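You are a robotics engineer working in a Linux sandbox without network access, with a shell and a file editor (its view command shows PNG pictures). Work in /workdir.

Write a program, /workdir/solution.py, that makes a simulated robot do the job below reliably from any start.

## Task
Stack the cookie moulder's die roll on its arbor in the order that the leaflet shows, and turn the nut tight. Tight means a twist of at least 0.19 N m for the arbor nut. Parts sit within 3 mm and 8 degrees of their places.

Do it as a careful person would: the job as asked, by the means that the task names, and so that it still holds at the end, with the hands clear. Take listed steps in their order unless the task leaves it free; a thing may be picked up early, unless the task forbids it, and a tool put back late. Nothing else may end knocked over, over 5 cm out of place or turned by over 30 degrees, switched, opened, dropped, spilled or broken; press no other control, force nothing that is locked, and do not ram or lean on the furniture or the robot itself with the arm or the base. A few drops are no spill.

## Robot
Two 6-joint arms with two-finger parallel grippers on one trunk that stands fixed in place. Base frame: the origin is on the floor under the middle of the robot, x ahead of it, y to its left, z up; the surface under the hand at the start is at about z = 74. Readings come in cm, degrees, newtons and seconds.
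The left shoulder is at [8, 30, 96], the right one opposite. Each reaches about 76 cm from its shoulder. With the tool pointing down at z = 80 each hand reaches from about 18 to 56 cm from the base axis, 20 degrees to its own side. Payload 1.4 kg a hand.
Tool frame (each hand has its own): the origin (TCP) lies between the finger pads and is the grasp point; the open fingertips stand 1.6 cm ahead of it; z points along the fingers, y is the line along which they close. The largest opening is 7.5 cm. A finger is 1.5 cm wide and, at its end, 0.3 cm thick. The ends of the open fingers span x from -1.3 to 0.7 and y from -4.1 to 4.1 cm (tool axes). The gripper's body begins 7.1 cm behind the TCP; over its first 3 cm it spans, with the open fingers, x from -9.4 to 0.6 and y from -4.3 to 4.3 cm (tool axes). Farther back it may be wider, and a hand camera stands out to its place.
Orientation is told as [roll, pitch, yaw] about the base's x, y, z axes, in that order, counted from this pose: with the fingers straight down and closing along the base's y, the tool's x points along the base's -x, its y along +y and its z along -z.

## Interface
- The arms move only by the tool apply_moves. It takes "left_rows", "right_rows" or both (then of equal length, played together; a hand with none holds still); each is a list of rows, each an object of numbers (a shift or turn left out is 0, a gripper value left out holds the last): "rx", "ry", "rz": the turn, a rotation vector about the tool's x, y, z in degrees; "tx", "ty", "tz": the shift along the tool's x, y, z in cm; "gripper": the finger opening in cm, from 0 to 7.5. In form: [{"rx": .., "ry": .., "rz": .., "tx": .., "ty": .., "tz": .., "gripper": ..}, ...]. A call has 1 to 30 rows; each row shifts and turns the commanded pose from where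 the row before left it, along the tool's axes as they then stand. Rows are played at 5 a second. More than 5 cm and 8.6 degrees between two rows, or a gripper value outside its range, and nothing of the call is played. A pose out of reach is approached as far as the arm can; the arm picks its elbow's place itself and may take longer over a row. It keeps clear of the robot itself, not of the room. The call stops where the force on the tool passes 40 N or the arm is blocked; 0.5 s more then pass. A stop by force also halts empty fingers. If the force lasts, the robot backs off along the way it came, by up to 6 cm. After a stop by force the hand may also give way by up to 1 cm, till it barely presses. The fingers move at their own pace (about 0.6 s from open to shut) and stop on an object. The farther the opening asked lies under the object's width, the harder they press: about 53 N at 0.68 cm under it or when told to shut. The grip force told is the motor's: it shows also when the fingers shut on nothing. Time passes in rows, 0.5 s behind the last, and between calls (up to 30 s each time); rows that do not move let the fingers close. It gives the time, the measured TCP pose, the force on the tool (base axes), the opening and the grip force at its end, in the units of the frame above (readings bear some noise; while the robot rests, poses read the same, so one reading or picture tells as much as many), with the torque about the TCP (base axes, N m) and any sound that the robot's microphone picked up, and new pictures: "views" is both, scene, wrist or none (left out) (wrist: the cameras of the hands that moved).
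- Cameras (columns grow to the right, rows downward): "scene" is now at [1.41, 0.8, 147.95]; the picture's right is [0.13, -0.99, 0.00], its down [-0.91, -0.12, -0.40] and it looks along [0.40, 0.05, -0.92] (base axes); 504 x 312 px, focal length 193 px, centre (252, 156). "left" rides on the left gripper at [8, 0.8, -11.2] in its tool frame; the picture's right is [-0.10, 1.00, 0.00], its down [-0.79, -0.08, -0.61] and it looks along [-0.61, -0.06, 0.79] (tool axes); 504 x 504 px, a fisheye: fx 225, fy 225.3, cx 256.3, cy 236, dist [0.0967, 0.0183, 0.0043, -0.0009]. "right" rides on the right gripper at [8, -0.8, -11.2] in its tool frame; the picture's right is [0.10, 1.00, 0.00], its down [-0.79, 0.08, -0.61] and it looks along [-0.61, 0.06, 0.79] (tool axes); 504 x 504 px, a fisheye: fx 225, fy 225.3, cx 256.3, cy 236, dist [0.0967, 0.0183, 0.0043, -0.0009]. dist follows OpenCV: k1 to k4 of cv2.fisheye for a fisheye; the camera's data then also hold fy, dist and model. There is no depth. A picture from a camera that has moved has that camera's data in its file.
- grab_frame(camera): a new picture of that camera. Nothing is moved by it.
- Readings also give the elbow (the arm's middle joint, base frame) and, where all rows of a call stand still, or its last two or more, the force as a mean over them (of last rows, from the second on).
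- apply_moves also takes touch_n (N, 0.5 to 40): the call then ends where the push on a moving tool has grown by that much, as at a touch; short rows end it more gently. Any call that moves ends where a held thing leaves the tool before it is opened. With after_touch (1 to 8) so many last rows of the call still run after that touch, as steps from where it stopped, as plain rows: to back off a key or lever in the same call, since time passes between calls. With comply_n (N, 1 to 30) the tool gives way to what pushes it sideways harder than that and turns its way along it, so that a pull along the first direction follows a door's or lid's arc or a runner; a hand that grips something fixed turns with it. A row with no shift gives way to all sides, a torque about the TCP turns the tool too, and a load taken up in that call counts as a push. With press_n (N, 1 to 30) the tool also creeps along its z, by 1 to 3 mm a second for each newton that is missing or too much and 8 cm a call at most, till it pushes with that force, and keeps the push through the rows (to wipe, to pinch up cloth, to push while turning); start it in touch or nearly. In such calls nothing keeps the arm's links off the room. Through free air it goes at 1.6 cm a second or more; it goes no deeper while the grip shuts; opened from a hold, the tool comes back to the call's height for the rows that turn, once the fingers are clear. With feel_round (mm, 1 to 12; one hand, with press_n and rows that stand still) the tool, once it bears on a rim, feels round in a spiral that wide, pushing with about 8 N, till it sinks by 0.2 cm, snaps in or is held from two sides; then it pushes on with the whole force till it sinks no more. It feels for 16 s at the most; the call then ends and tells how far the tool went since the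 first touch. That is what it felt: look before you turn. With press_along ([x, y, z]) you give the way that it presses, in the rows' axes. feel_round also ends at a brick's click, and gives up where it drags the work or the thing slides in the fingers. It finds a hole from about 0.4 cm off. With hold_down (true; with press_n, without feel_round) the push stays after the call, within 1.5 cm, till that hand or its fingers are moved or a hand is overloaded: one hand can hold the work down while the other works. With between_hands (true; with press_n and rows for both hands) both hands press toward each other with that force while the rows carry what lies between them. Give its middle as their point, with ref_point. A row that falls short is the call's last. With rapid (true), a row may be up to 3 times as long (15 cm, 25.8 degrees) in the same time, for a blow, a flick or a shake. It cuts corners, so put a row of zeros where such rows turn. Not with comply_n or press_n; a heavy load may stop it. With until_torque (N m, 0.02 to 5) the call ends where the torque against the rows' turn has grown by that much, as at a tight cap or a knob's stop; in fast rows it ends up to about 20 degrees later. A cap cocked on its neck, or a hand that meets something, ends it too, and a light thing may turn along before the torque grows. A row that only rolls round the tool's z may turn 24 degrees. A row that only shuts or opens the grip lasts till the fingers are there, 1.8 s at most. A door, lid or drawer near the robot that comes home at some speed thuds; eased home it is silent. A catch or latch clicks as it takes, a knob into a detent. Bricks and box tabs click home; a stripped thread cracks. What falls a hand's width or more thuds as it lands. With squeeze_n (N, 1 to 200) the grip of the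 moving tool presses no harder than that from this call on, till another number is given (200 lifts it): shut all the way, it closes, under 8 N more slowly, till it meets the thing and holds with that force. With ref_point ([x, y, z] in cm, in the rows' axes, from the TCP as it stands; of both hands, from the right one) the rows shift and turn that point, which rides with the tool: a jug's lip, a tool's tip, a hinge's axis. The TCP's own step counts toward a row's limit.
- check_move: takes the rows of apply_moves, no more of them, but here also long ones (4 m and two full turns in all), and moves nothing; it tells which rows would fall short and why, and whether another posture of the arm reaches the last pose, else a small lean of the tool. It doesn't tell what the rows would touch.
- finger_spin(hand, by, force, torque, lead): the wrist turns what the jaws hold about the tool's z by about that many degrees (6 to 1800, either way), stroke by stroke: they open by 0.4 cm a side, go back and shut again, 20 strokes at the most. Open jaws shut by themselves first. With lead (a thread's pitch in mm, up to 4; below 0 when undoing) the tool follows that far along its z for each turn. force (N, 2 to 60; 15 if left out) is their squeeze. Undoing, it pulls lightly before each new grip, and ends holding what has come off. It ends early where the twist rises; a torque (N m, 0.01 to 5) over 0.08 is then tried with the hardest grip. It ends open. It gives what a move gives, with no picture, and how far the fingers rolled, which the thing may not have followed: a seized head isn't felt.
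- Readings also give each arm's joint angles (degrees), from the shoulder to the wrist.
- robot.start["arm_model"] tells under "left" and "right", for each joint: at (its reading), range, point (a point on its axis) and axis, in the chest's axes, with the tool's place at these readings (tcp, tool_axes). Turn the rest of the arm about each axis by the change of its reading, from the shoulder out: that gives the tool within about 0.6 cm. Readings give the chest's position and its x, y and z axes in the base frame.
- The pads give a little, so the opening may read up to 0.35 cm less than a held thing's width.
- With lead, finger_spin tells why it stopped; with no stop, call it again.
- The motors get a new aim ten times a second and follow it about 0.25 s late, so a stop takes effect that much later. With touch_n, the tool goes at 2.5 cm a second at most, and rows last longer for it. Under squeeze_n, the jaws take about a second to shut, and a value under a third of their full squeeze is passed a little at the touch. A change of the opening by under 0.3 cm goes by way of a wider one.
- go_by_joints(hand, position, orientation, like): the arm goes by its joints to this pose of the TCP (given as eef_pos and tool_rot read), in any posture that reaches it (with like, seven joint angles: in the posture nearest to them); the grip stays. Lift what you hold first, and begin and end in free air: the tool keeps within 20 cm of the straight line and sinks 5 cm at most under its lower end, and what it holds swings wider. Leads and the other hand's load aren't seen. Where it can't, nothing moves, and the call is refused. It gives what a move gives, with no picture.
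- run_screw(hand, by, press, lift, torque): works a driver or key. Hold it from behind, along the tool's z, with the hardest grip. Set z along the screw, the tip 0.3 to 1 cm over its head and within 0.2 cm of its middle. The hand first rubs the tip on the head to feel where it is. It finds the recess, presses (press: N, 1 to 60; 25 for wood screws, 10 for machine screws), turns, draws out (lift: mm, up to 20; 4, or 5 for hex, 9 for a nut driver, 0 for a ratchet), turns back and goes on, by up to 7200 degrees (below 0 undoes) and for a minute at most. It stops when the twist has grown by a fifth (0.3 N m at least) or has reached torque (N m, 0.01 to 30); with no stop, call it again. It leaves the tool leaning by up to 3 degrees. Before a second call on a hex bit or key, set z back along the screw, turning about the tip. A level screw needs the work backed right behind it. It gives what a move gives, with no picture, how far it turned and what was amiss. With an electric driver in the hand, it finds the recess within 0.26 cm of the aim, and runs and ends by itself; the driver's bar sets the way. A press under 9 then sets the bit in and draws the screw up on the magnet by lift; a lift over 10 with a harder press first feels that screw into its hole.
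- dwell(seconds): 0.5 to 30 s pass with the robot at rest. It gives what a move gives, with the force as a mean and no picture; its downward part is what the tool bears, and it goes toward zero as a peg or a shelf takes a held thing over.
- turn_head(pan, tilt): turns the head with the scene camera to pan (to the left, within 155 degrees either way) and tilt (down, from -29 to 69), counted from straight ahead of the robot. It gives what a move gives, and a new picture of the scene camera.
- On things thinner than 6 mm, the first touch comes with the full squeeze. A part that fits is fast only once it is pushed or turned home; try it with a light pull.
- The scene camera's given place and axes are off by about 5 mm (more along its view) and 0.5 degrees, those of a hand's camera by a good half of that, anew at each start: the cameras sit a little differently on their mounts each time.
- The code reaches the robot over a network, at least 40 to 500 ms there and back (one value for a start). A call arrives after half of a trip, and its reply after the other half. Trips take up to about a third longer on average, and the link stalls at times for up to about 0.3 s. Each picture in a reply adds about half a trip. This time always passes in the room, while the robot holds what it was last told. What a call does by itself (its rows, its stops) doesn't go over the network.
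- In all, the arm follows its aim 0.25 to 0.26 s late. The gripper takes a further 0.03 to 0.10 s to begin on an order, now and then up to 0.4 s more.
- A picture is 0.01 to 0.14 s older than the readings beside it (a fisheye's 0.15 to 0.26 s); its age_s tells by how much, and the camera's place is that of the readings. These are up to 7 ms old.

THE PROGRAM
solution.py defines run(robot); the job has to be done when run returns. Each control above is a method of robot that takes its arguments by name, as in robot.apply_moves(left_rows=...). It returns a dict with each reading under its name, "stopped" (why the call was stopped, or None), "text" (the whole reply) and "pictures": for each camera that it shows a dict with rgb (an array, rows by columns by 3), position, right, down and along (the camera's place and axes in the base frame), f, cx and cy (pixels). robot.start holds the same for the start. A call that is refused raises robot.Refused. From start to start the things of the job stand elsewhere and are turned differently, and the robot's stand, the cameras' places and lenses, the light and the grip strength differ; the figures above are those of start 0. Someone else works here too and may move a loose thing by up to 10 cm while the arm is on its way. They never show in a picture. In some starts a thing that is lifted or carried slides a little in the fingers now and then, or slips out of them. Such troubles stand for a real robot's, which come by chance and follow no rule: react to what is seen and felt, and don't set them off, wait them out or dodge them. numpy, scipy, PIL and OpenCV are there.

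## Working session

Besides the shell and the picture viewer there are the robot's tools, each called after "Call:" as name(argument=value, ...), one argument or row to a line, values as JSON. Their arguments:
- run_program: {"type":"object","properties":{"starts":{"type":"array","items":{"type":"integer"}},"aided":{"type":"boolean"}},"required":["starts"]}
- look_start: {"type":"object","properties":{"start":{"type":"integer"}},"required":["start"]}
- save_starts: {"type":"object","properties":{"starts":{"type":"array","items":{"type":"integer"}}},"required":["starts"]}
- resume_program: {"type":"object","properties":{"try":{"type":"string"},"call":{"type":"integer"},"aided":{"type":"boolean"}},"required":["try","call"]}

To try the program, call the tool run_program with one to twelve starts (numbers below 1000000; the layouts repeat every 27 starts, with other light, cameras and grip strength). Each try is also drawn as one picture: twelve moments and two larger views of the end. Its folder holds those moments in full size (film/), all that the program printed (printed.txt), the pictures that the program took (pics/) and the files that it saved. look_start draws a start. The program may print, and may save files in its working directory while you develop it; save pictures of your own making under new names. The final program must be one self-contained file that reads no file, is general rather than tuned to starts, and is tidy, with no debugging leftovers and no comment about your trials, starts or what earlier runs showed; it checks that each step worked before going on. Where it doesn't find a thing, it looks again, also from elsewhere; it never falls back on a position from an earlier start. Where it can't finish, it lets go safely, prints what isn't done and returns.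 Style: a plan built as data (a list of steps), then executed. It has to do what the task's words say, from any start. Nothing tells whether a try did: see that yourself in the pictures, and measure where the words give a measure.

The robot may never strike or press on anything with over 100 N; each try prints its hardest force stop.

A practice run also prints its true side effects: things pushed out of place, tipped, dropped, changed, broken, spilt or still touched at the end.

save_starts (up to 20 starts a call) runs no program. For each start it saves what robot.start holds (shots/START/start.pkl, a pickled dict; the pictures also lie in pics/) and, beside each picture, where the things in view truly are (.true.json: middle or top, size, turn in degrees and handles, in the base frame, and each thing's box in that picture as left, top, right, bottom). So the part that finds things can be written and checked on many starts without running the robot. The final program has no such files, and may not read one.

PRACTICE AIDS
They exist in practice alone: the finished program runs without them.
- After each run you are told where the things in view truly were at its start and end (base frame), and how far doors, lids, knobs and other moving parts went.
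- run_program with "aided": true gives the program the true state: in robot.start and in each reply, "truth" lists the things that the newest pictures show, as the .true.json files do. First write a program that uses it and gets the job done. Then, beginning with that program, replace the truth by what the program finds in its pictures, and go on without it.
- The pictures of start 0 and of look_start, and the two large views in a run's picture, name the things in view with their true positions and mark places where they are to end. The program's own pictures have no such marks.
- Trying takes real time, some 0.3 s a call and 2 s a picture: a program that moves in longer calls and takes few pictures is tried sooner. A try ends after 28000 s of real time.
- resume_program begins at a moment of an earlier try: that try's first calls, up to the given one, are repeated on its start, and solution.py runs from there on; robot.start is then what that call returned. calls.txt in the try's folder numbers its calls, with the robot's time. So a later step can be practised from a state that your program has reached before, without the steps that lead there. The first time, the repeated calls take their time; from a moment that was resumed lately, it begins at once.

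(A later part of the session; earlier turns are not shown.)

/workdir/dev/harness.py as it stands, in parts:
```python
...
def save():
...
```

Call:
run_program(
  starts=[702,704,706,708,710,712,714,716,718,720,722,724],
  aided=false,
)

```text
start 702: the program ran to its end; ended at 636 s after 306 calls; force stops 0; side effects: none; picture: runs/030_start702/film.png
truly, at the start (base frame, cm): drive gear middle [38.3, -2.3, 74.8], turned -16.0 degrees; spacer middle [34.6, -32.6, 74.6], turned 158.0 degrees; blue die ring middle [31.3, 9.9, 75.5], turned -172.0 degrees; spacer middle [32.6, -13.4, 74.6], turned -168.0 degrees; white die ring middle [43.3, 12.1, 75.5], turned 67.0 degrees; spacer middle [46.1, 2.3, 74.6], turned -102.0 degrees; green die ring middle [54.1, 7.7, 75.5], turned 57.0 degrees; end collar middle [27.5, -4.9, 74.7], turned -168.0 degrees; arbor nut middle [56.8, -15.3, 75.0], turned -145.0 degrees; cocoa cookie middle [38.6, 28.2, 75.8], turned -169.0 degrees; jam cookie middle [38.5, 35.2, 75.8], turned 31.0 degrees; cocoa cookie middle [45.2, 28.3, 75.8], turned 31.0 degrees; cocoa cookie middle [31.9, 28.1, 75.8], turned -147.0 degrees; jam cookie middle [45.2, 35.4, 75.8], turned -73.0 degrees; cookie board middle [45.0, 28.2, 74.5], turned -90.0 degrees; cocoa cookie middle [31.9, 35.1, 75.8], turned 87.0 degrees
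truly, at the end (base frame, cm): drive gear middle [47.0, -14.0, 77.0], turned -30.0 degrees; spacer middle [47.0, -13.9, 82.6], turned -177.0 degrees; blue die ring middle [47.0, -14.0, 80.5], turned 150.0 degrees; spacer middle [47.0, -14.0, 78.4], turned 178.0 degrees; white die ring middle [47.0, -14.0, 84.7], turned 30.0 degrees; spacer middle [47.0, -14.1, 86.8], turned -122.0 degrees; green die ring middle [47.0, -14.0, 88.9], turned 31.0 degrees; end collar middle [47.0, -14.0, 91.1], turned 155.0 degrees; arbor nut middle [47.0, -14.0, 92.9], turned 164.0 degrees; stop pin middle [51.0, 43.2, 84.8], turned 180.0 degrees; cocoa cookie middle [31.9, 35.1, 75.8], turned 87.0 degrees; jam cookie middle [38.5, 35.2, 75.8], turned 31.0 degrees; cocoa cookie middle [31.9, 28.1, 75.8], turned -147.0 degrees; cocoa cookie middle [38.6, 28.2, 75.8], turned -169.0 degrees; jam cookie middle [45.2, 35.4, 75.8], turned -73.0 degrees; striped cookie middle [32.1, 21.1, 75.9], turned 115.0 degrees
The die roll is stacked and its nut is tight.

start 704: the program ran to its end; ended at 790 s after 314 calls; force stops 0; side effects: none; picture: runs/030_start704/film.png
truly, at the start (base frame, cm): drive gear middle [40.7, 18.4, 74.8], turned -166.0 degrees; spacer middle [42.0, -4.6, 74.6], turned 30.0 degrees; blue die ring middle [51.9, 18.5, 75.5], turned 131.0 degrees; spacer middle [34.3, -13.5, 74.6], turned 0.0 degrees; white die ring middle [31.7, 9.9, 75.5], turned 85.0 degrees; spacer middle [55.9, -13.8, 74.6], turned 179.0 degrees; green die ring middle [43.2, 27.7, 75.5], turned 77.0 degrees; end collar middle [31.0, -1.5, 74.7], turned -29.0 degrees; arbor nut middle [27.5, -9.2, 75.0], turned 18.0 degrees; jam cookie middle [38.7, 41.1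, 75.8], turned -78.0 degrees; jam cookie middle [44.8, 41.1, 75.8], turned -39.0 degrees; striped cookie middle [32.1, 41.1, 75.9], turned 115.0 degrees; striped cookie middle [51.4, 41.2, 75.9], turned 71.0 degrees; cocoa cookie middle [38.6, 48.2, 75.8], turned -169.0 degrees; cocoa cookie middle [45.2, 48.3, 75.8], turned 31.0 degrees; cocoa cookie middle [31.9, 48.1, 75.8], turned -147.0 degrees
truly, at the end (base frame, cm): drive gear middle [47.0, 6.0, 77.0], turned 150.0 degrees; blue die ring middle [47.0, 6.0, 80.5], turned 90.0 degrees; white die ring middle [47.0, 6.0, 84.7], turned 89.0 degrees; green die ring middle [47.0, 6.0, 88.9], turned 30.0 degrees; end collar middle [47.0, 6.0, 91.1], turned 6.0 degrees; arbor nut middle [47.0, 6.0, 92.9], turned 53.0 degrees; cocoa cookie middle [31.9, 48.1, 75.8], turned -147.0 degrees; striped cookie middle [32.1, 41.1, 75.9], turned 115.0 degrees; cocoa cookie middle [31.9, 55.1, 75.8], turned 87.0 degrees; cocoa cookie middle [38.6, 48.2, 75.8], turned -169.0 degrees; jam cookie middle [38.7, 41.1, 75.8], turned -78.0 degrees; jam cookie middle [38.5, 55.2, 75.8], turned 31.0 degrees; jam cookie middle [44.8, 41.1, 75.8], turned -39.0 degrees; stop pin middle [51.0, 63.2, 84.8], turned 180.0 degrees; cocoa cookie middle [45.2, 48.3, 75.8], turned 31.0 degrees; cookie board middle [45.0, 48.2, 74.5], turned -90.0 degrees
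The die roll is stacked and its nut is tight.

start 706: the program ran to its end; ended at 766 s after 335 calls; force stops 0; side effects: none; picture: runs/030_start706/film.png
truly, at the start (base frame, cm): drive gear middle [32.7, 10.5, 74.8], turned 2.0 degrees; spacer middle [55.6, -6.5, 74.6], turned -4.0 degrees; blue die ring middle [47.5, 15.1, 75.5], turned -118.0 degrees; spacer middle [40.9, 6.9, 74.6], turned 11.0 degrees; white die ring middle [52.8, 6.1, 75.5], turned -104.0 degrees; spacer middle [44.1, -15.4, 74.6], turned -112.0 degrees; green die ring middle [31.2, -4.2, 75.5], turned 114.0 degrees; end collar middle [40.3, -1.3, 74.7], turned -26.0 degrees; arbor nut middle [31.0, -16.1, 75.0], turned -129.0 degrees; jam cookie middle [38.7, 31.1, 75.8], turned -78.0 degrees; jam cookie middle [44.8, 31.1, 75.8], turned -39.0 degrees; striped cookie middle [32.1, 31.1, 75.9], turned 115.0 degrees; cocoa cookie middle [38.6, 38.2, 75.8], turned -169.0 degrees; cocoa cookie middle [45.2, 38.3, 75.8], turned 31.0 degrees; cookie board middle [45.0, 38.2, 74.5], turned -90.0 degrees; cocoa cookie middle [31.9, 38.1, 75.8], turned -147.0 degrees
truly, at the end (base frame, cm): drive gear middle [47.0, -4.0, 77.0], turned -30.0 degrees; blue die ring middle [47.0, -4.0, 80.5], turned -150.0 degrees; white die ring middle [47.0, -4.0, 84.7], turned -88.0 degrees; spacer middle [47.0, -4.0, 78.4], turned -102.0 degrees; green die ring middle [47.0, -4.0, 88.9], turned 148.0 degrees; end collar middle [47.0, -4.0, 91.1], turned -70.0 degrees; arbor nut middle [47.0, -4.0, 92.9], turned -122.0 degrees; cocoa cookie middle [31.9, 45.1, 75.8], turned 87.0 degrees; cocoa cookie middle [31.9, 38.1, 75.8], turned -147.0 degrees; stop pin middle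 [51.0, 53.2, 84.8], turned 180.0 degrees; jam cookie middle [38.5, 45.2, 75.8], turned 31.0 degrees; cocoa cookie middle [38.6, 38.2, 75.8], turned -169.0 degrees; striped cookie middle [32.1, 31.1, 75.9], turned 115.0 degrees; jam cookie middle [38.7, 31.1, 75.8], turned -78.0 degrees; jam cookie middle [45.2, 45.4, 75.8], turned -73.0 degrees; cocoa cookie middle [45.2, 38.3, 75.8], turned 31.0 degrees
The die roll is stacked and its nut is tight.

start 708: the program ran to its end; ended at 753 s after 374 calls; force stops 0; side effects: none; picture: runs/030_start708/film.png
truly, at the start (base frame, cm): drive gear middle [32.4, -1.8, 74.8], turned 16.0 degrees; spacer middle [52.5, -17.6, 74.6], turned 152.0 degrees; blue die ring middle [57.3, 17.9, 75.5], turned 64.0 degrees; spacer middle [40.5, -12.8, 74.6], turned -152.0 degrees; white die ring middle [47.9, 26.3, 75.5], turned -83.0 degrees; spacer middle [59.6, 2.8, 74.6], turned -128.0 degrees; green die ring middle [40.5, -0.3, 75.5], turned 180.0 degrees; end collar middle [54.1, -8.7, 74.7], turned -75.0 degrees; arbor nut middle [45.5, 13.9, 75.0], turned -34.0 degrees; striped cookie middle [37.1, 36.1, 75.9], turned 115.0 degrees; jam cookie middle [43.7, 36.1, 75.8], turned -78.0 degrees; jam cookie middle [49.8, 36.1, 75.8], turned -39.0 degrees; cocoa cookie middle [36.9, 43.1, 75.8], turned -147.0 degrees; cocoa cookie middle [43.6, 43.2, 75.8], turned -169.0 degrees; cocoa cookie middle [50.2, 43.3, 75.8], turned 31.0 degrees; striped cookie middle [56.4, 36.2, 75.9], turned 71.0 degrees
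truly, at the end (base frame, cm): drive gear middle [52.0, 1.0, 77.0], turned -29.0 degrees; spacer middle [52.0, 1.0, 86.8], turned 173.0 degrees; blue die ring middle [52.0, 1.0, 80.5], turned 30.0 degrees; spacer middle [52.0, 1.0, 82.6], turned -132.0 degrees; white die ring middle [52.0, 1.0, 84.7], turned -88.0 degrees; green die ring middle [52.0, 1.0, 88.9], turned 148.0 degrees; end collar middle [52.1, 1.0, 91.1], turned -90.0 degrees; arbor nut middle [52.0, 1.0, 92.9], turned -47.0 degrees; cocoa cookie middle [36.9, 43.1, 75.8], turned -147.0 degrees; cocoa cookie middle [36.9, 50.1, 75.8], turned 87.0 degrees; striped cookie middle [37.1, 36.1, 75.9], turned 115.0 degrees; cocoa cookie middle [43.6, 43.2, 75.8], turned -169.0 degrees; jam cookie middle [43.5, 50.2, 75.8], turned 31.0 degrees; jam cookie middle [43.7, 36.1, 75.8], turned -78.0 degrees; stop pin middle [56.0, 58.2, 84.8], turned 180.0 degrees; cocoa cookie middle [50.2, 43.3, 75.8], turned 31.0 degrees
The die roll is stacked and its nut is tight.

start 710: the program ran to its end; ended at 701 s after 329 calls; force stops 0; side effects: none; picture: runs/030_start710/film.png
truly, at the start (base frame, cm): drive gear middle [31.8, -12.7, 74.8], turned -38.0 degrees; spacer middle [30.5, -20.5, 74.6], turned 88.0 degrees; blue die ring middle [55.5, 21.4, 75.5], turned -8.0 degrees; spacer middle [41.2, -13.7, 74.6], turned 179.0 degrees; white die ring middle [32.7, 14.9, 75.5], turned -138.0 degrees; spacer middle [57.0, -5.8, 74.6], turned -91.0 degrees; green die ring middle [35.2, 3.6, 75.5], turned -23.0 degrees; end collar middle [26.7, 0.6, 74.7], turned 109.0 degrees; arbor nut middle [51.4, -15.3, 75.0], turned -162.0 degrees; jam cookie middle [38.7, 36.1, 75.8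], turned -78.0 degrees; jam cookie middle [44.8, 36.1, 75.8], turned -39.0 degrees; striped cookie middle [32.1, 36.1, 75.9], turned 115.0 degrees; striped cookie middle [51.4, 36.2, 75.9], turned 71.0 degrees; cocoa cookie middle [38.6, 43.2, 75.8], turned -169.0 degrees; cocoa cookie middle [45.2, 43.3, 75.8], turned 31.0 degrees; cookie board middle [45.0, 43.2, 74.5], turned -90.0 degrees
truly, at the end (base frame, cm): drive gear middle [47.0, 1.0, 77.0], turned -30.0 degrees; blue die ring middle [47.0, 1.0, 80.5], turned -30.0 degrees; white die ring middle [47.0, 1.0, 84.7], turned -152.0 degrees; spacer middle [47.0, 1.0, 86.8], turned -86.0 degrees; green die ring middle [47.0, 1.0, 88.9], turned -28.0 degrees; end collar middle [47.1, 1.0, 91.1], turned 64.0 degrees; arbor nut middle [47.0, 1.0, 92.9], turned -142.0 degrees; cocoa cookie middle [31.9, 43.1, 75.8], turned -147.0 degrees; cocoa cookie middle [31.9, 50.1, 75.8], turned 87.0 degrees; striped cookie middle [32.1, 36.1, 75.9], turned 115.0 degrees; cocoa cookie middle [38.6, 43.2, 75.8], turned -169.0 degrees; jam cookie middle [38.5, 50.2, 75.8], turned 31.0 degrees; jam cookie middle [38.7, 36.1, 75.8], turned -78.0 degrees; stop pin middle [51.0, 58.2, 84.8], turned 180.0 degrees; cocoa cookie middle [45.2, 43.3, 75.8], turned 31.0 degrees; jam cookie middle [45.2, 50.4, 75.8], turned -73.0 degrees
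The die roll is stacked and its nut is tight.

start 712: the program ran to its end; ended at 663 s after 308 calls; force stops 0; side effects: none; picture: runs/030_start712/film.png
truly, at the start (base frame, cm): drive gear middle [35.4, 29.8, 74.8], turned -35.0 degrees; spacer middle [38.7, -7.4, 74.6], turned -108.0 degrees; blue die ring middle [51.2, 30.2, 75.5], turned -119.0 degrees; spacer middle [31.3, -9.8, 74.6], turned 60.0 degrees; white die ring middle [56.1, 17.5, 75.5], turned -17.0 degrees; spacer middle [56.2, 2.1, 74.6], turned -34.0 degrees; green die ring middle [43.1, 17.1, 75.5], turned -6.0 degrees; end collar middle [48.0, -7.7, 74.7], turned -151.0 degrees; arbor nut middle [55.1, 10.2, 75.0], turned -160.0 degrees; jam cookie middle [38.7, 41.1, 75.8], turned -78.0 degrees; jam cookie middle [44.8, 41.1, 75.8], turned -39.0 degrees; striped cookie middle [32.1, 41.1, 75.9], turned 115.0 degrees; striped cookie middle [51.4, 41.2, 75.9], turned 71.0 degrees; cocoa cookie middle [38.6, 48.2, 75.8], turned -169.0 degrees; cocoa cookie middle [45.2, 48.3, 75.8], turned 31.0 degrees; cocoa cookie middle [31.9, 48.1, 75.8], turned -147.0 degrees
truly, at the end (base frame, cm): drive gear middle [47.0, 6.0, 77.0], turned -90.0 degrees; blue die ring middle [47.0, 6.0, 80.5], turned -152.0 degrees; white die ring middle [47.0, 6.0, 84.7], turned 29.0 degrees; green die ring middle [47.0, 6.0, 88.9], turned -28.0 degrees; end collar middle [47.0, 6.0, 91.1], turned -161.0 degrees; arbor nut middle [47.0, 6.0, 92.9], turned -130.0 degrees; striped cookie middle [32.1, 41.1, 75.9], turned 115.0 degrees; cocoa cookie middle [31.9, 48.1, 75.8], turned -147.0 degrees; cocoa cookie middle [31.9, 55.1, 75.8], turned 87.0 degrees; jam cookie middle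 [38.7, 41.1, 75.8], turned -78.0 degrees; cocoa cookie middle [38.6, 48.2, 75.8], turned -169.0 degrees; jam cookie middle [38.5, 55.2, 75.8], turned 31.0 degrees; jam cookie middle [44.8, 41.1, 75.8], turned -39.0 degrees; cocoa cookie middle [45.2, 48.3, 75.8], turned 31.0 degrees; stop pin middle [51.0, 63.2, 84.8], turned 180.0 degrees; cookie board middle [45.0, 48.2, 74.5], turned -90.0 degrees
The die roll is stacked and its nut is tight.

start 714: the program ran to its end; ended at 684 s after 321 calls; force stops 0; side effects: none; picture: runs/030_start714/film.png
truly, at the start (base frame, cm): drive gear middle [36.0, 12.1, 74.8], turned -102.0 degrees; spacer middle [41.4, -19.6, 74.6], turned -67.0 degrees; blue die ring middle [31.5, 25.1, 75.5], turned -20.0 degrees; spacer middle [52.0, -10.5, 74.6], turned -46.0 degrees; white die ring middle [50.1, 12.3, 75.5], turned 129.0 degrees; spacer middle [44.5, -8.7, 74.6], turned -108.0 degrees; green die ring middle [43.0, 26.9, 75.5], turned 113.0 degrees; end collar middle [30.3, -4.1, 74.7], turned -153.0 degrees; arbor nut middle [34.2, -11.9, 75.0], turned 127.0 degrees; jam cookie middle [38.7, 36.1, 75.8], turned -78.0 degrees; jam cookie middle [44.8, 36.1, 75.8], turned -39.0 degrees; striped cookie middle [32.1, 36.1, 75.9], turned 115.0 degrees; striped cookie middle [51.4, 36.2, 75.9], turned 71.0 degrees; cocoa cookie middle [38.6, 43.2, 75.8], turned -169.0 degrees; cocoa cookie middle [45.2, 43.3, 75.8], turned 31.0 degrees; cookie board middle [45.0, 43.2, 74.5], turned -90.0 degrees
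truly, at the end (base frame, cm): drive gear middle [47.0, 1.0, 77.0], turned -90.0 degrees; blue die ring middle [47.0, 1.0, 80.5], turned -29.0 degrees; white die ring middle [47.0, 1.0, 84.7], turned 148.0 degrees; spacer middle [47.0, 1.0, 86.8], turned -133.0 degrees; green die ring middle [47.0, 1.0, 88.9], turned 90.0 degrees; end collar middle [47.0, 1.0, 91.1], turned -132.0 degrees; arbor nut middle [47.0, 1.0, 92.9], turned 147.0 degrees; cocoa cookie middle [31.9, 43.1, 75.8], turned -147.0 degrees; cocoa cookie middle [31.9, 50.1, 75.8], turned 87.0 degrees; striped cookie middle [32.1, 36.1, 75.9], turned 115.0 degrees; cocoa cookie middle [38.6, 43.2, 75.8], turned -169.0 degrees; jam cookie middle [38.5, 50.2, 75.8], turned 31.0 degrees; jam cookie middle [38.7, 36.1, 75.8], turned -78.0 degrees; stop pin middle [51.0, 58.2, 84.8], turned 180.0 degrees; cocoa cookie middle [45.2, 43.3, 75.8], turned 31.0 degrees; jam cookie middle [45.2, 50.4, 75.8], turned -73.0 degrees
put on the part of panel 5: the spacer is not where it was
The die roll is stacked and its nut is tight.

start 716: the program ran to its end; ended at 649 s after 312 calls; force stops 0; side effects: none; picture: runs/030_start716/film.png
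truly, at the start (base frame, cm): drive gear middle [55.3, -5.2, 74.8], turned 174.0 degrees; spacer middle [46.5, -10.0, 74.6], turned -113.0 degrees; blue die ring middle [47.3, 22.2, 75.5], turned 169.0 degrees; spacer middle [33.4, -9.9, 74.6], turned -37.0 degrees; white die ring middle [42.3, 13.7, 75.5], turned -72.0 degrees; spacer middle [33.0, -0.1, 74.6], turned -42.0 degrees; green die ring middle [57.4, 18.0, 75.5], turned -30.0 degrees; end collar middle [42.9, 1.8, 74.7], turned -110.0 degrees; arbor nut middle [38.7, 23.7, 75.0], turned 75.0 degrees; striped cookie middle [37.1, 41.1, 75.9], turned 115.0 degrees; jam cookie middle [43.7, 41.1, 75.8], turned -78.0 degrees; jam cookie middle [49.8, 41.1, 75.8], turned -39.0 degrees; cocoa cookie middle [36.9, 48.1, 75.8], turned -147.0 degrees; cocoa cookie middle [43.6, 48.2, 75.8], turned -169.0 degrees; striped cookie middle [56.4, 41.2, 75.9], turned 71.0 degrees; cocoa cookie middle [50.2, 48.3, 75.8], turned 31.0 degrees
truly, at the end (base frame, cm): drive gear middle [52.0, 6.0, 77.0], turned 150.0 degrees; spacer middle [52.0, 6.1, 86.8], turned -94.0 degrees; blue die ring middle [52.0, 6.0, 80.5], turned 90.0 degrees; white die ring middle [52.0, 6.0, 84.7], turned -90.0 degrees; spacer middle [51.9, 6.0, 82.6], turned -17.0 degrees; green die ring middle [52.0, 6.0, 88.9], turned -28.0 degrees; end collar middle [52.0, 6.1, 91.1], turned -134.0 degrees; arbor nut middle [52.0, 6.0, 92.9], turned 74.0 degrees; cocoa cookie middle [36.9, 48.1, 75.8], turned -147.0 degrees; striped cookie middle [37.1, 41.1, 75.9], turned 115.0 degrees; cocoa cookie middle [36.9, 55.1, 75.8], turned 87.0 degrees; cocoa cookie middle [43.6, 48.2, 75.8], turned -169.0 degrees; jam cookie middle [43.7, 41.1,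 75.8], turned -78.0 degrees; jam cookie middle [43.5, 55.2, 75.8], turned 31.0 degrees; jam cookie middle [49.8, 41.1, 75.8], turned -39.0 degrees; cocoa cookie middle [50.2, 48.3, 75.8], turned 31.0 degrees
The die roll is stacked and its nut is tight.

start 718: the program ran to its end; ended at 896 s after 372 calls; force stops 0; side effects: none; picture: runs/030_start718/film.png
truly, at the start (base frame, cm): drive gear middle [34.1, 7.5, 74.8], turned 153.0 degrees; spacer middle [48.3, -12.3, 74.6], turned 81.0 degrees; blue die ring middle [34.6, 16.6, 75.5], turned 158.0 degrees; spacer middle [60.4, 4.6, 74.6], turned 17.0 degrees; white die ring middle [42.9, 3.0, 75.5], turned -104.0 degrees; spacer middle [58.9, -2.5, 74.6], turned 175.0 degrees; green die ring middle [45.3, 16.9, 75.5], turned 112.0 degrees; end collar middle [40.2, -5.9, 74.7], turned 124.0 degrees; arbor nut middle [56.3, 15.3, 75.0], turned 62.0 degrees; striped cookie middle [37.1, 41.1, 75.9], turned 115.0 degrees; jam cookie middle [43.7, 41.1, 75.8], turned -78.0 degrees; jam cookie middle [49.8, 41.1, 75.8], turned -39.0 degrees; cocoa cookie middle [36.9, 48.1, 75.8], turned -147.0 degrees; cocoa cookie middle [43.6, 48.2, 75.8], turned -169.0 degrees; striped cookie middle [56.4, 41.2, 75.9], turned 71.0 degrees; cocoa cookie middle [50.2, 48.3, 75.8], turned 31.0 degrees
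truly, at the end (base frame, cm): drive gear middle [52.0, 6.0, 77.0], turned -150.0 degrees; blue die ring middle [52.0, 6.0, 80.5], turned 150.0 degrees; spacer middle [52.0, 6.0, 82.6], turned -11.0 degrees; white die ring middle [52.0, 6.0, 84.7], turned -89.0 degrees; spacer middle [52.0, 6.1, 86.8], turned -50.0 degrees; green die ring middle [52.0, 6.0, 88.9], turned 89.0 degrees; end collar middle [51.9, 6.0, 91.1], turned 150.0 degrees; arbor nut middle [52.0, 6.0, 92.9], turned 14.0 degrees; cocoa cookie middle [36.9, 48.1, 75.8], turned -147.0 degrees; striped cookie middle [37.1, 41.1, 75.9], turned 115.0 degrees; cocoa cookie middle [36.9, 55.1, 75.8], turned 87.0 degrees; cocoa cookie middle [43.6, 48.2, 75.8], turned -169.0 degrees; jam cookie middle [43.7, 41.1, 75.8], turned -78.0 degrees; jam cookie middle [43.5, 55.2, 75.8], turned 31.0 degrees; jam cookie middle [49.8, 41.1, 75.8], turned -39.0 degrees; cocoa cookie middle [50.2, 48.3, 75.8], turned 31.0 degrees
put on the part of panel 7: the right arm was stopped: stopped in row 6 (right hand): the held thing left the tool; the commanded pose is now the measured one
put on the part of panel 7: the right arm was stopped: stopped in row 9 (right hand): the held thing left the tool; the commanded pose is now the measured one
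The die roll is stacked and its nut is tight.

start 720: the program ran to its end; ended at 618 s after 323 calls; force stops 0; side effects: none; picture: runs/030_start720/film.png
truly, at the start (base frame, cm): drive gear middle [50.4, 21.4, 74.8], turned 135.0 degrees; spacer middle [33.5, -14.5, 74.6], turned 153.0 degrees; blue die ring middle [47.7, 10.1, 75.5], turned -7.0 degrees; spacer middle [54.6, -12.8, 74.6], turned 46.0 degrees; white die ring middle [45.4, -14.2, 75.5], turned -103.0 degrees; spacer middle [56.3, 4.9, 74.6], turned -59.0 degrees; green die ring middle [34.7, -0.2, 75.5], turned 91.0 degrees; end collar middle [41.3, -23.3, 74.7], turned -172.0 degrees; arbor nut middle [37.6, -8.2, 75.0], turned -10.0 degrees; jam cookie middle [38.7, 31.1, 75.8], turned -78.0 degrees; jam cookie middle [44.8, 31.1, 75.8], turned -39.0 degrees; striped cookie middle [32.1, 31.1, 75.9], turned 115.0 degrees; cocoa cookie middle [38.6, 38.2, 75.8], turned -169.0 degrees; cocoa cookie middle [45.2, 38.3, 75.8], turned 31.0 degrees; cookie board middle [45.0, 38.2, 74.5], turned -90.0 degrees; cocoa cookie middle [31.9, 38.1, 75.8], turned -147.0 degrees
truly, at the end (base frame, cm): drive gear middle [47.0, -4.0, 77.0], turned 90.0 degrees; spacer middle [47.0, -4.0, 82.6], turned 149.0 degrees; blue die ring middle [47.0, -4.0, 80.5], turned -30.0 degrees; spacer middle [47.0, -4.0, 86.8], turned 61.0 degrees; white die ring middle [47.0, -4.0, 84.7], turned -150.0 degrees; spacer middle [47.0, -4.0, 78.4], turned -98.0 degrees; green die ring middle [47.0, -4.0, 88.9], turned 34.0 degrees; end collar middle [47.0, -4.0, 91.1], turned -151.0 degrees; arbor nut middle [47.0, -4.0, 92.9], turned -15.0 degrees; cocoa cookie middle [31.9, 45.1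, 75.8], turned 87.0 degrees; cocoa cookie middle [31.9, 38.1, 75.8], turned -147.0 degrees; stop pin middle [51.0, 53.2, 84.8], turned 180.0 degrees; jam cookie middle [38.5, 45.2, 75.8], turned 31.0 degrees; cocoa cookie middle [38.6, 38.2, 75.8], turned -169.0 degrees; striped cookie middle [32.1, 31.1, 75.9], turned 115.0 degrees; jam cookie middle [38.7, 31.1, 75.8], turned -78.0 degrees
The die roll is stacked and its nut is tight.

start 722: the program ran to its end; ended at 642 s after 297 calls; force stops 0; side effects: none; picture: runs/030_start722/film.png
truly, at the start (base frame, cm): drive gear middle [41.7, -21.8, 74.8], turned -64.0 degrees; spacer middle [32.9, -25.5, 74.6], turned 15.0 degrees; blue die ring middle [67.4, -16.0, 75.5], turned 32.0 degrees; spacer middle [35.0, -36.0, 74.6], turned -123.0 degrees; white die ring middle [54.9, -26.0, 75.5], turned 142.0 degrees; spacer middle [29.1, -32.1, 74.6], turned -117.0 degrees; green die ring middle [59.2, -8.4, 75.5], turned 87.0 degrees; end collar middle [44.8, -11.7, 74.7], turned -144.0 degrees; arbor nut middle [46.3, -38.8, 75.0], turned -117.0 degrees; leaflet middle [59.0, -46.2, 87.3], turned -135.0 degrees; cocoa cookie middle [63.7, 11.4, 75.8], turned 168.0 degrees; striped cookie middle [58.8, 6.4, 75.9], turned 70.0 degrees; cocoa cookie middle [68.6, 16.4, 75.8], turned 42.0 degrees; cocoa cookie middle [68.5, 6.8, 75.8], turned 146.0 degrees; jam cookie middle [63.5, 1.7, 75.8], turned -123.0 degrees; jam cookie middle [73.3, 11.8, 75.8], turned -14.0 degrees
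truly, at the end (base frame, cm): drive gear middle [44.5, -29.0, 77.0], turned -15.0 degrees; spacer middle [44.5, -29.1, 82.6], turned -12.0 degrees; blue die ring middle [44.6, -29.0, 80.5], turned 45.0 degrees; spacer middle [44.6, -29.0, 78.4], turned -108.0 degrees; white die ring middle [44.6, -29.0, 84.7], turned 164.0 degrees; spacer middle [44.6, -29.0, 86.8], turned -63.0 degrees; green die ring middle [44.6, -29.0, 88.9], turned 45.0 degrees; end collar middle [44.6, -29.0, 91.1], turned -164.0 degrees; arbor nut middle [44.5, -29.0, 92.9], turned -118.0 degrees; leaflet middle [59.0, -46.2, 87.3], turned -135.0 degrees
The die roll is stacked and its nut is tight.

start 724: the program ran to its end; ended at 738 s after 348 calls; force stops 0; side effects: none; picture: runs/030_start724/film.png
truly, at the start (base frame, cm): drive gear middle [34.4, 16.3, 74.8], turned 90.0 degrees; spacer middle [34.8, 2.3, 74.6], turned -11.0 degrees; blue die ring middle [53.0, 14.4, 75.5], turned -135.0 degrees; spacer middle [38.7, -10.0, 74.6], turned -13.0 degrees; white die ring middle [51.9, -13.0, 75.5], turned -143.0 degrees; spacer middle [52.9, -23.4, 74.6], turned -125.0 degrees; green die ring middle [42.5, 13.7, 75.5], turned 115.0 degrees; end collar middle [30.3, -22.2, 74.7], turned 37.0 degrees; arbor nut middle [41.5, 5.0, 75.0], turned -47.0 degrees; jam cookie middle [38.7, 31.1, 75.8], turned -78.0 degrees; jam cookie middle [44.8, 31.1, 75.8], turned -39.0 degrees; striped cookie middle [32.1, 31.1, 75.9], turned 115.0 degrees; cocoa cookie middle [38.6, 38.2, 75.8], turned -169.0 degrees; cocoa cookie middle [45.2, 38.3, 75.8], turned 31.0 degrees; cookie board middle [45.0, 38.2, 74.5], turned -90.0 degrees; cocoa cookie middle [31.9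, 38.1, 75.8], turned -147.0 degrees
truly, at the end (base frame, cm): drive gear middle [47.0, -4.0, 77.0], turned 90.0 degrees; spacer middle [47.0, -4.0, 82.6], turned 16.0 degrees; blue die ring middle [47.0, -4.0, 80.5], turned -151.0 degrees; spacer middle [47.0, -3.9, 86.8], turned -41.0 degrees; white die ring middle [47.0, -4.0, 84.7], turned 151.0 degrees; green die ring middle [47.0, -4.0, 88.9], turned 91.0 degrees; end collar middle [47.0, -4.0, 91.1], turned 18.0 degrees; arbor nut middle [47.0, -4.0, 92.9], turned -62.0 degrees; cocoa cookie middle [31.9, 45.1, 75.8], turned 87.0 degrees; cocoa cookie middle [31.9, 38.1, 75.8], turned -147.0 degrees; stop pin middle [51.0, 53.2, 84.8], turned 180.0 degrees; jam cookie middle [38.5, 45.2, 75.8], turned 31.0 degrees; cocoa cookie middle [38.6, 38.2, 75.8], turned -169.0 degrees; striped cookie middle [32.1, 31.1, 75.9], turned 115.0 degrees; jam cookie middle [38.7, 31.1, 75.8], turned -78.0 degrees; jam cookie middle [45.2, 45.4, 75.8], turned -73.0 degrees
put on the part of panel 3: the spacer is not where it was
put on the part of panel 7: the right arm was stopped: stopped in row 6 (right hand): the held thing left the tool; the commanded pose is now the measured one
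The die roll is stacked and its nut is tight.
```

```bash
cd /workdir && cmp solution.py dev/solution_run030.py && cmp solution.py runs/030_start718/solution.py && cat src/*.py | cmp - solution.py && echo "solution.py is the final build" && python3 - <<'E'
from PIL import Image
im=Image.open('runs/030_start718/film.png'); w,h=im.size
im.crop((0,int(h*0.6),w//2,h)).save('v/a.png')
E
```

```text
solution.py is the final build
```

View /workdir/v/a.png

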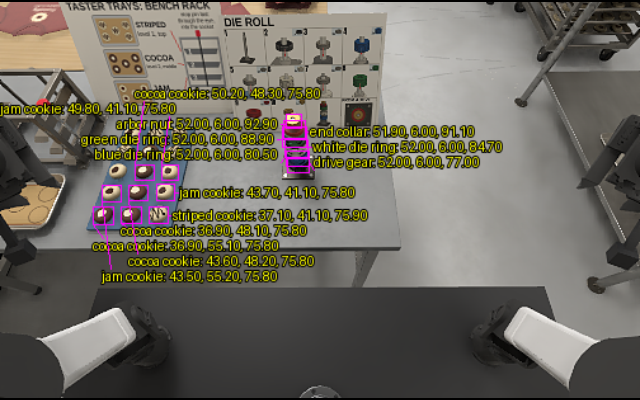

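```bash
cd /workdir; cmp solution.py dev/solution_run030.py && echo same; wc -l solution.py; python3 -m py_compile solution.py && echo compiles
```

```text
same
1526 solution.py
compiles
```

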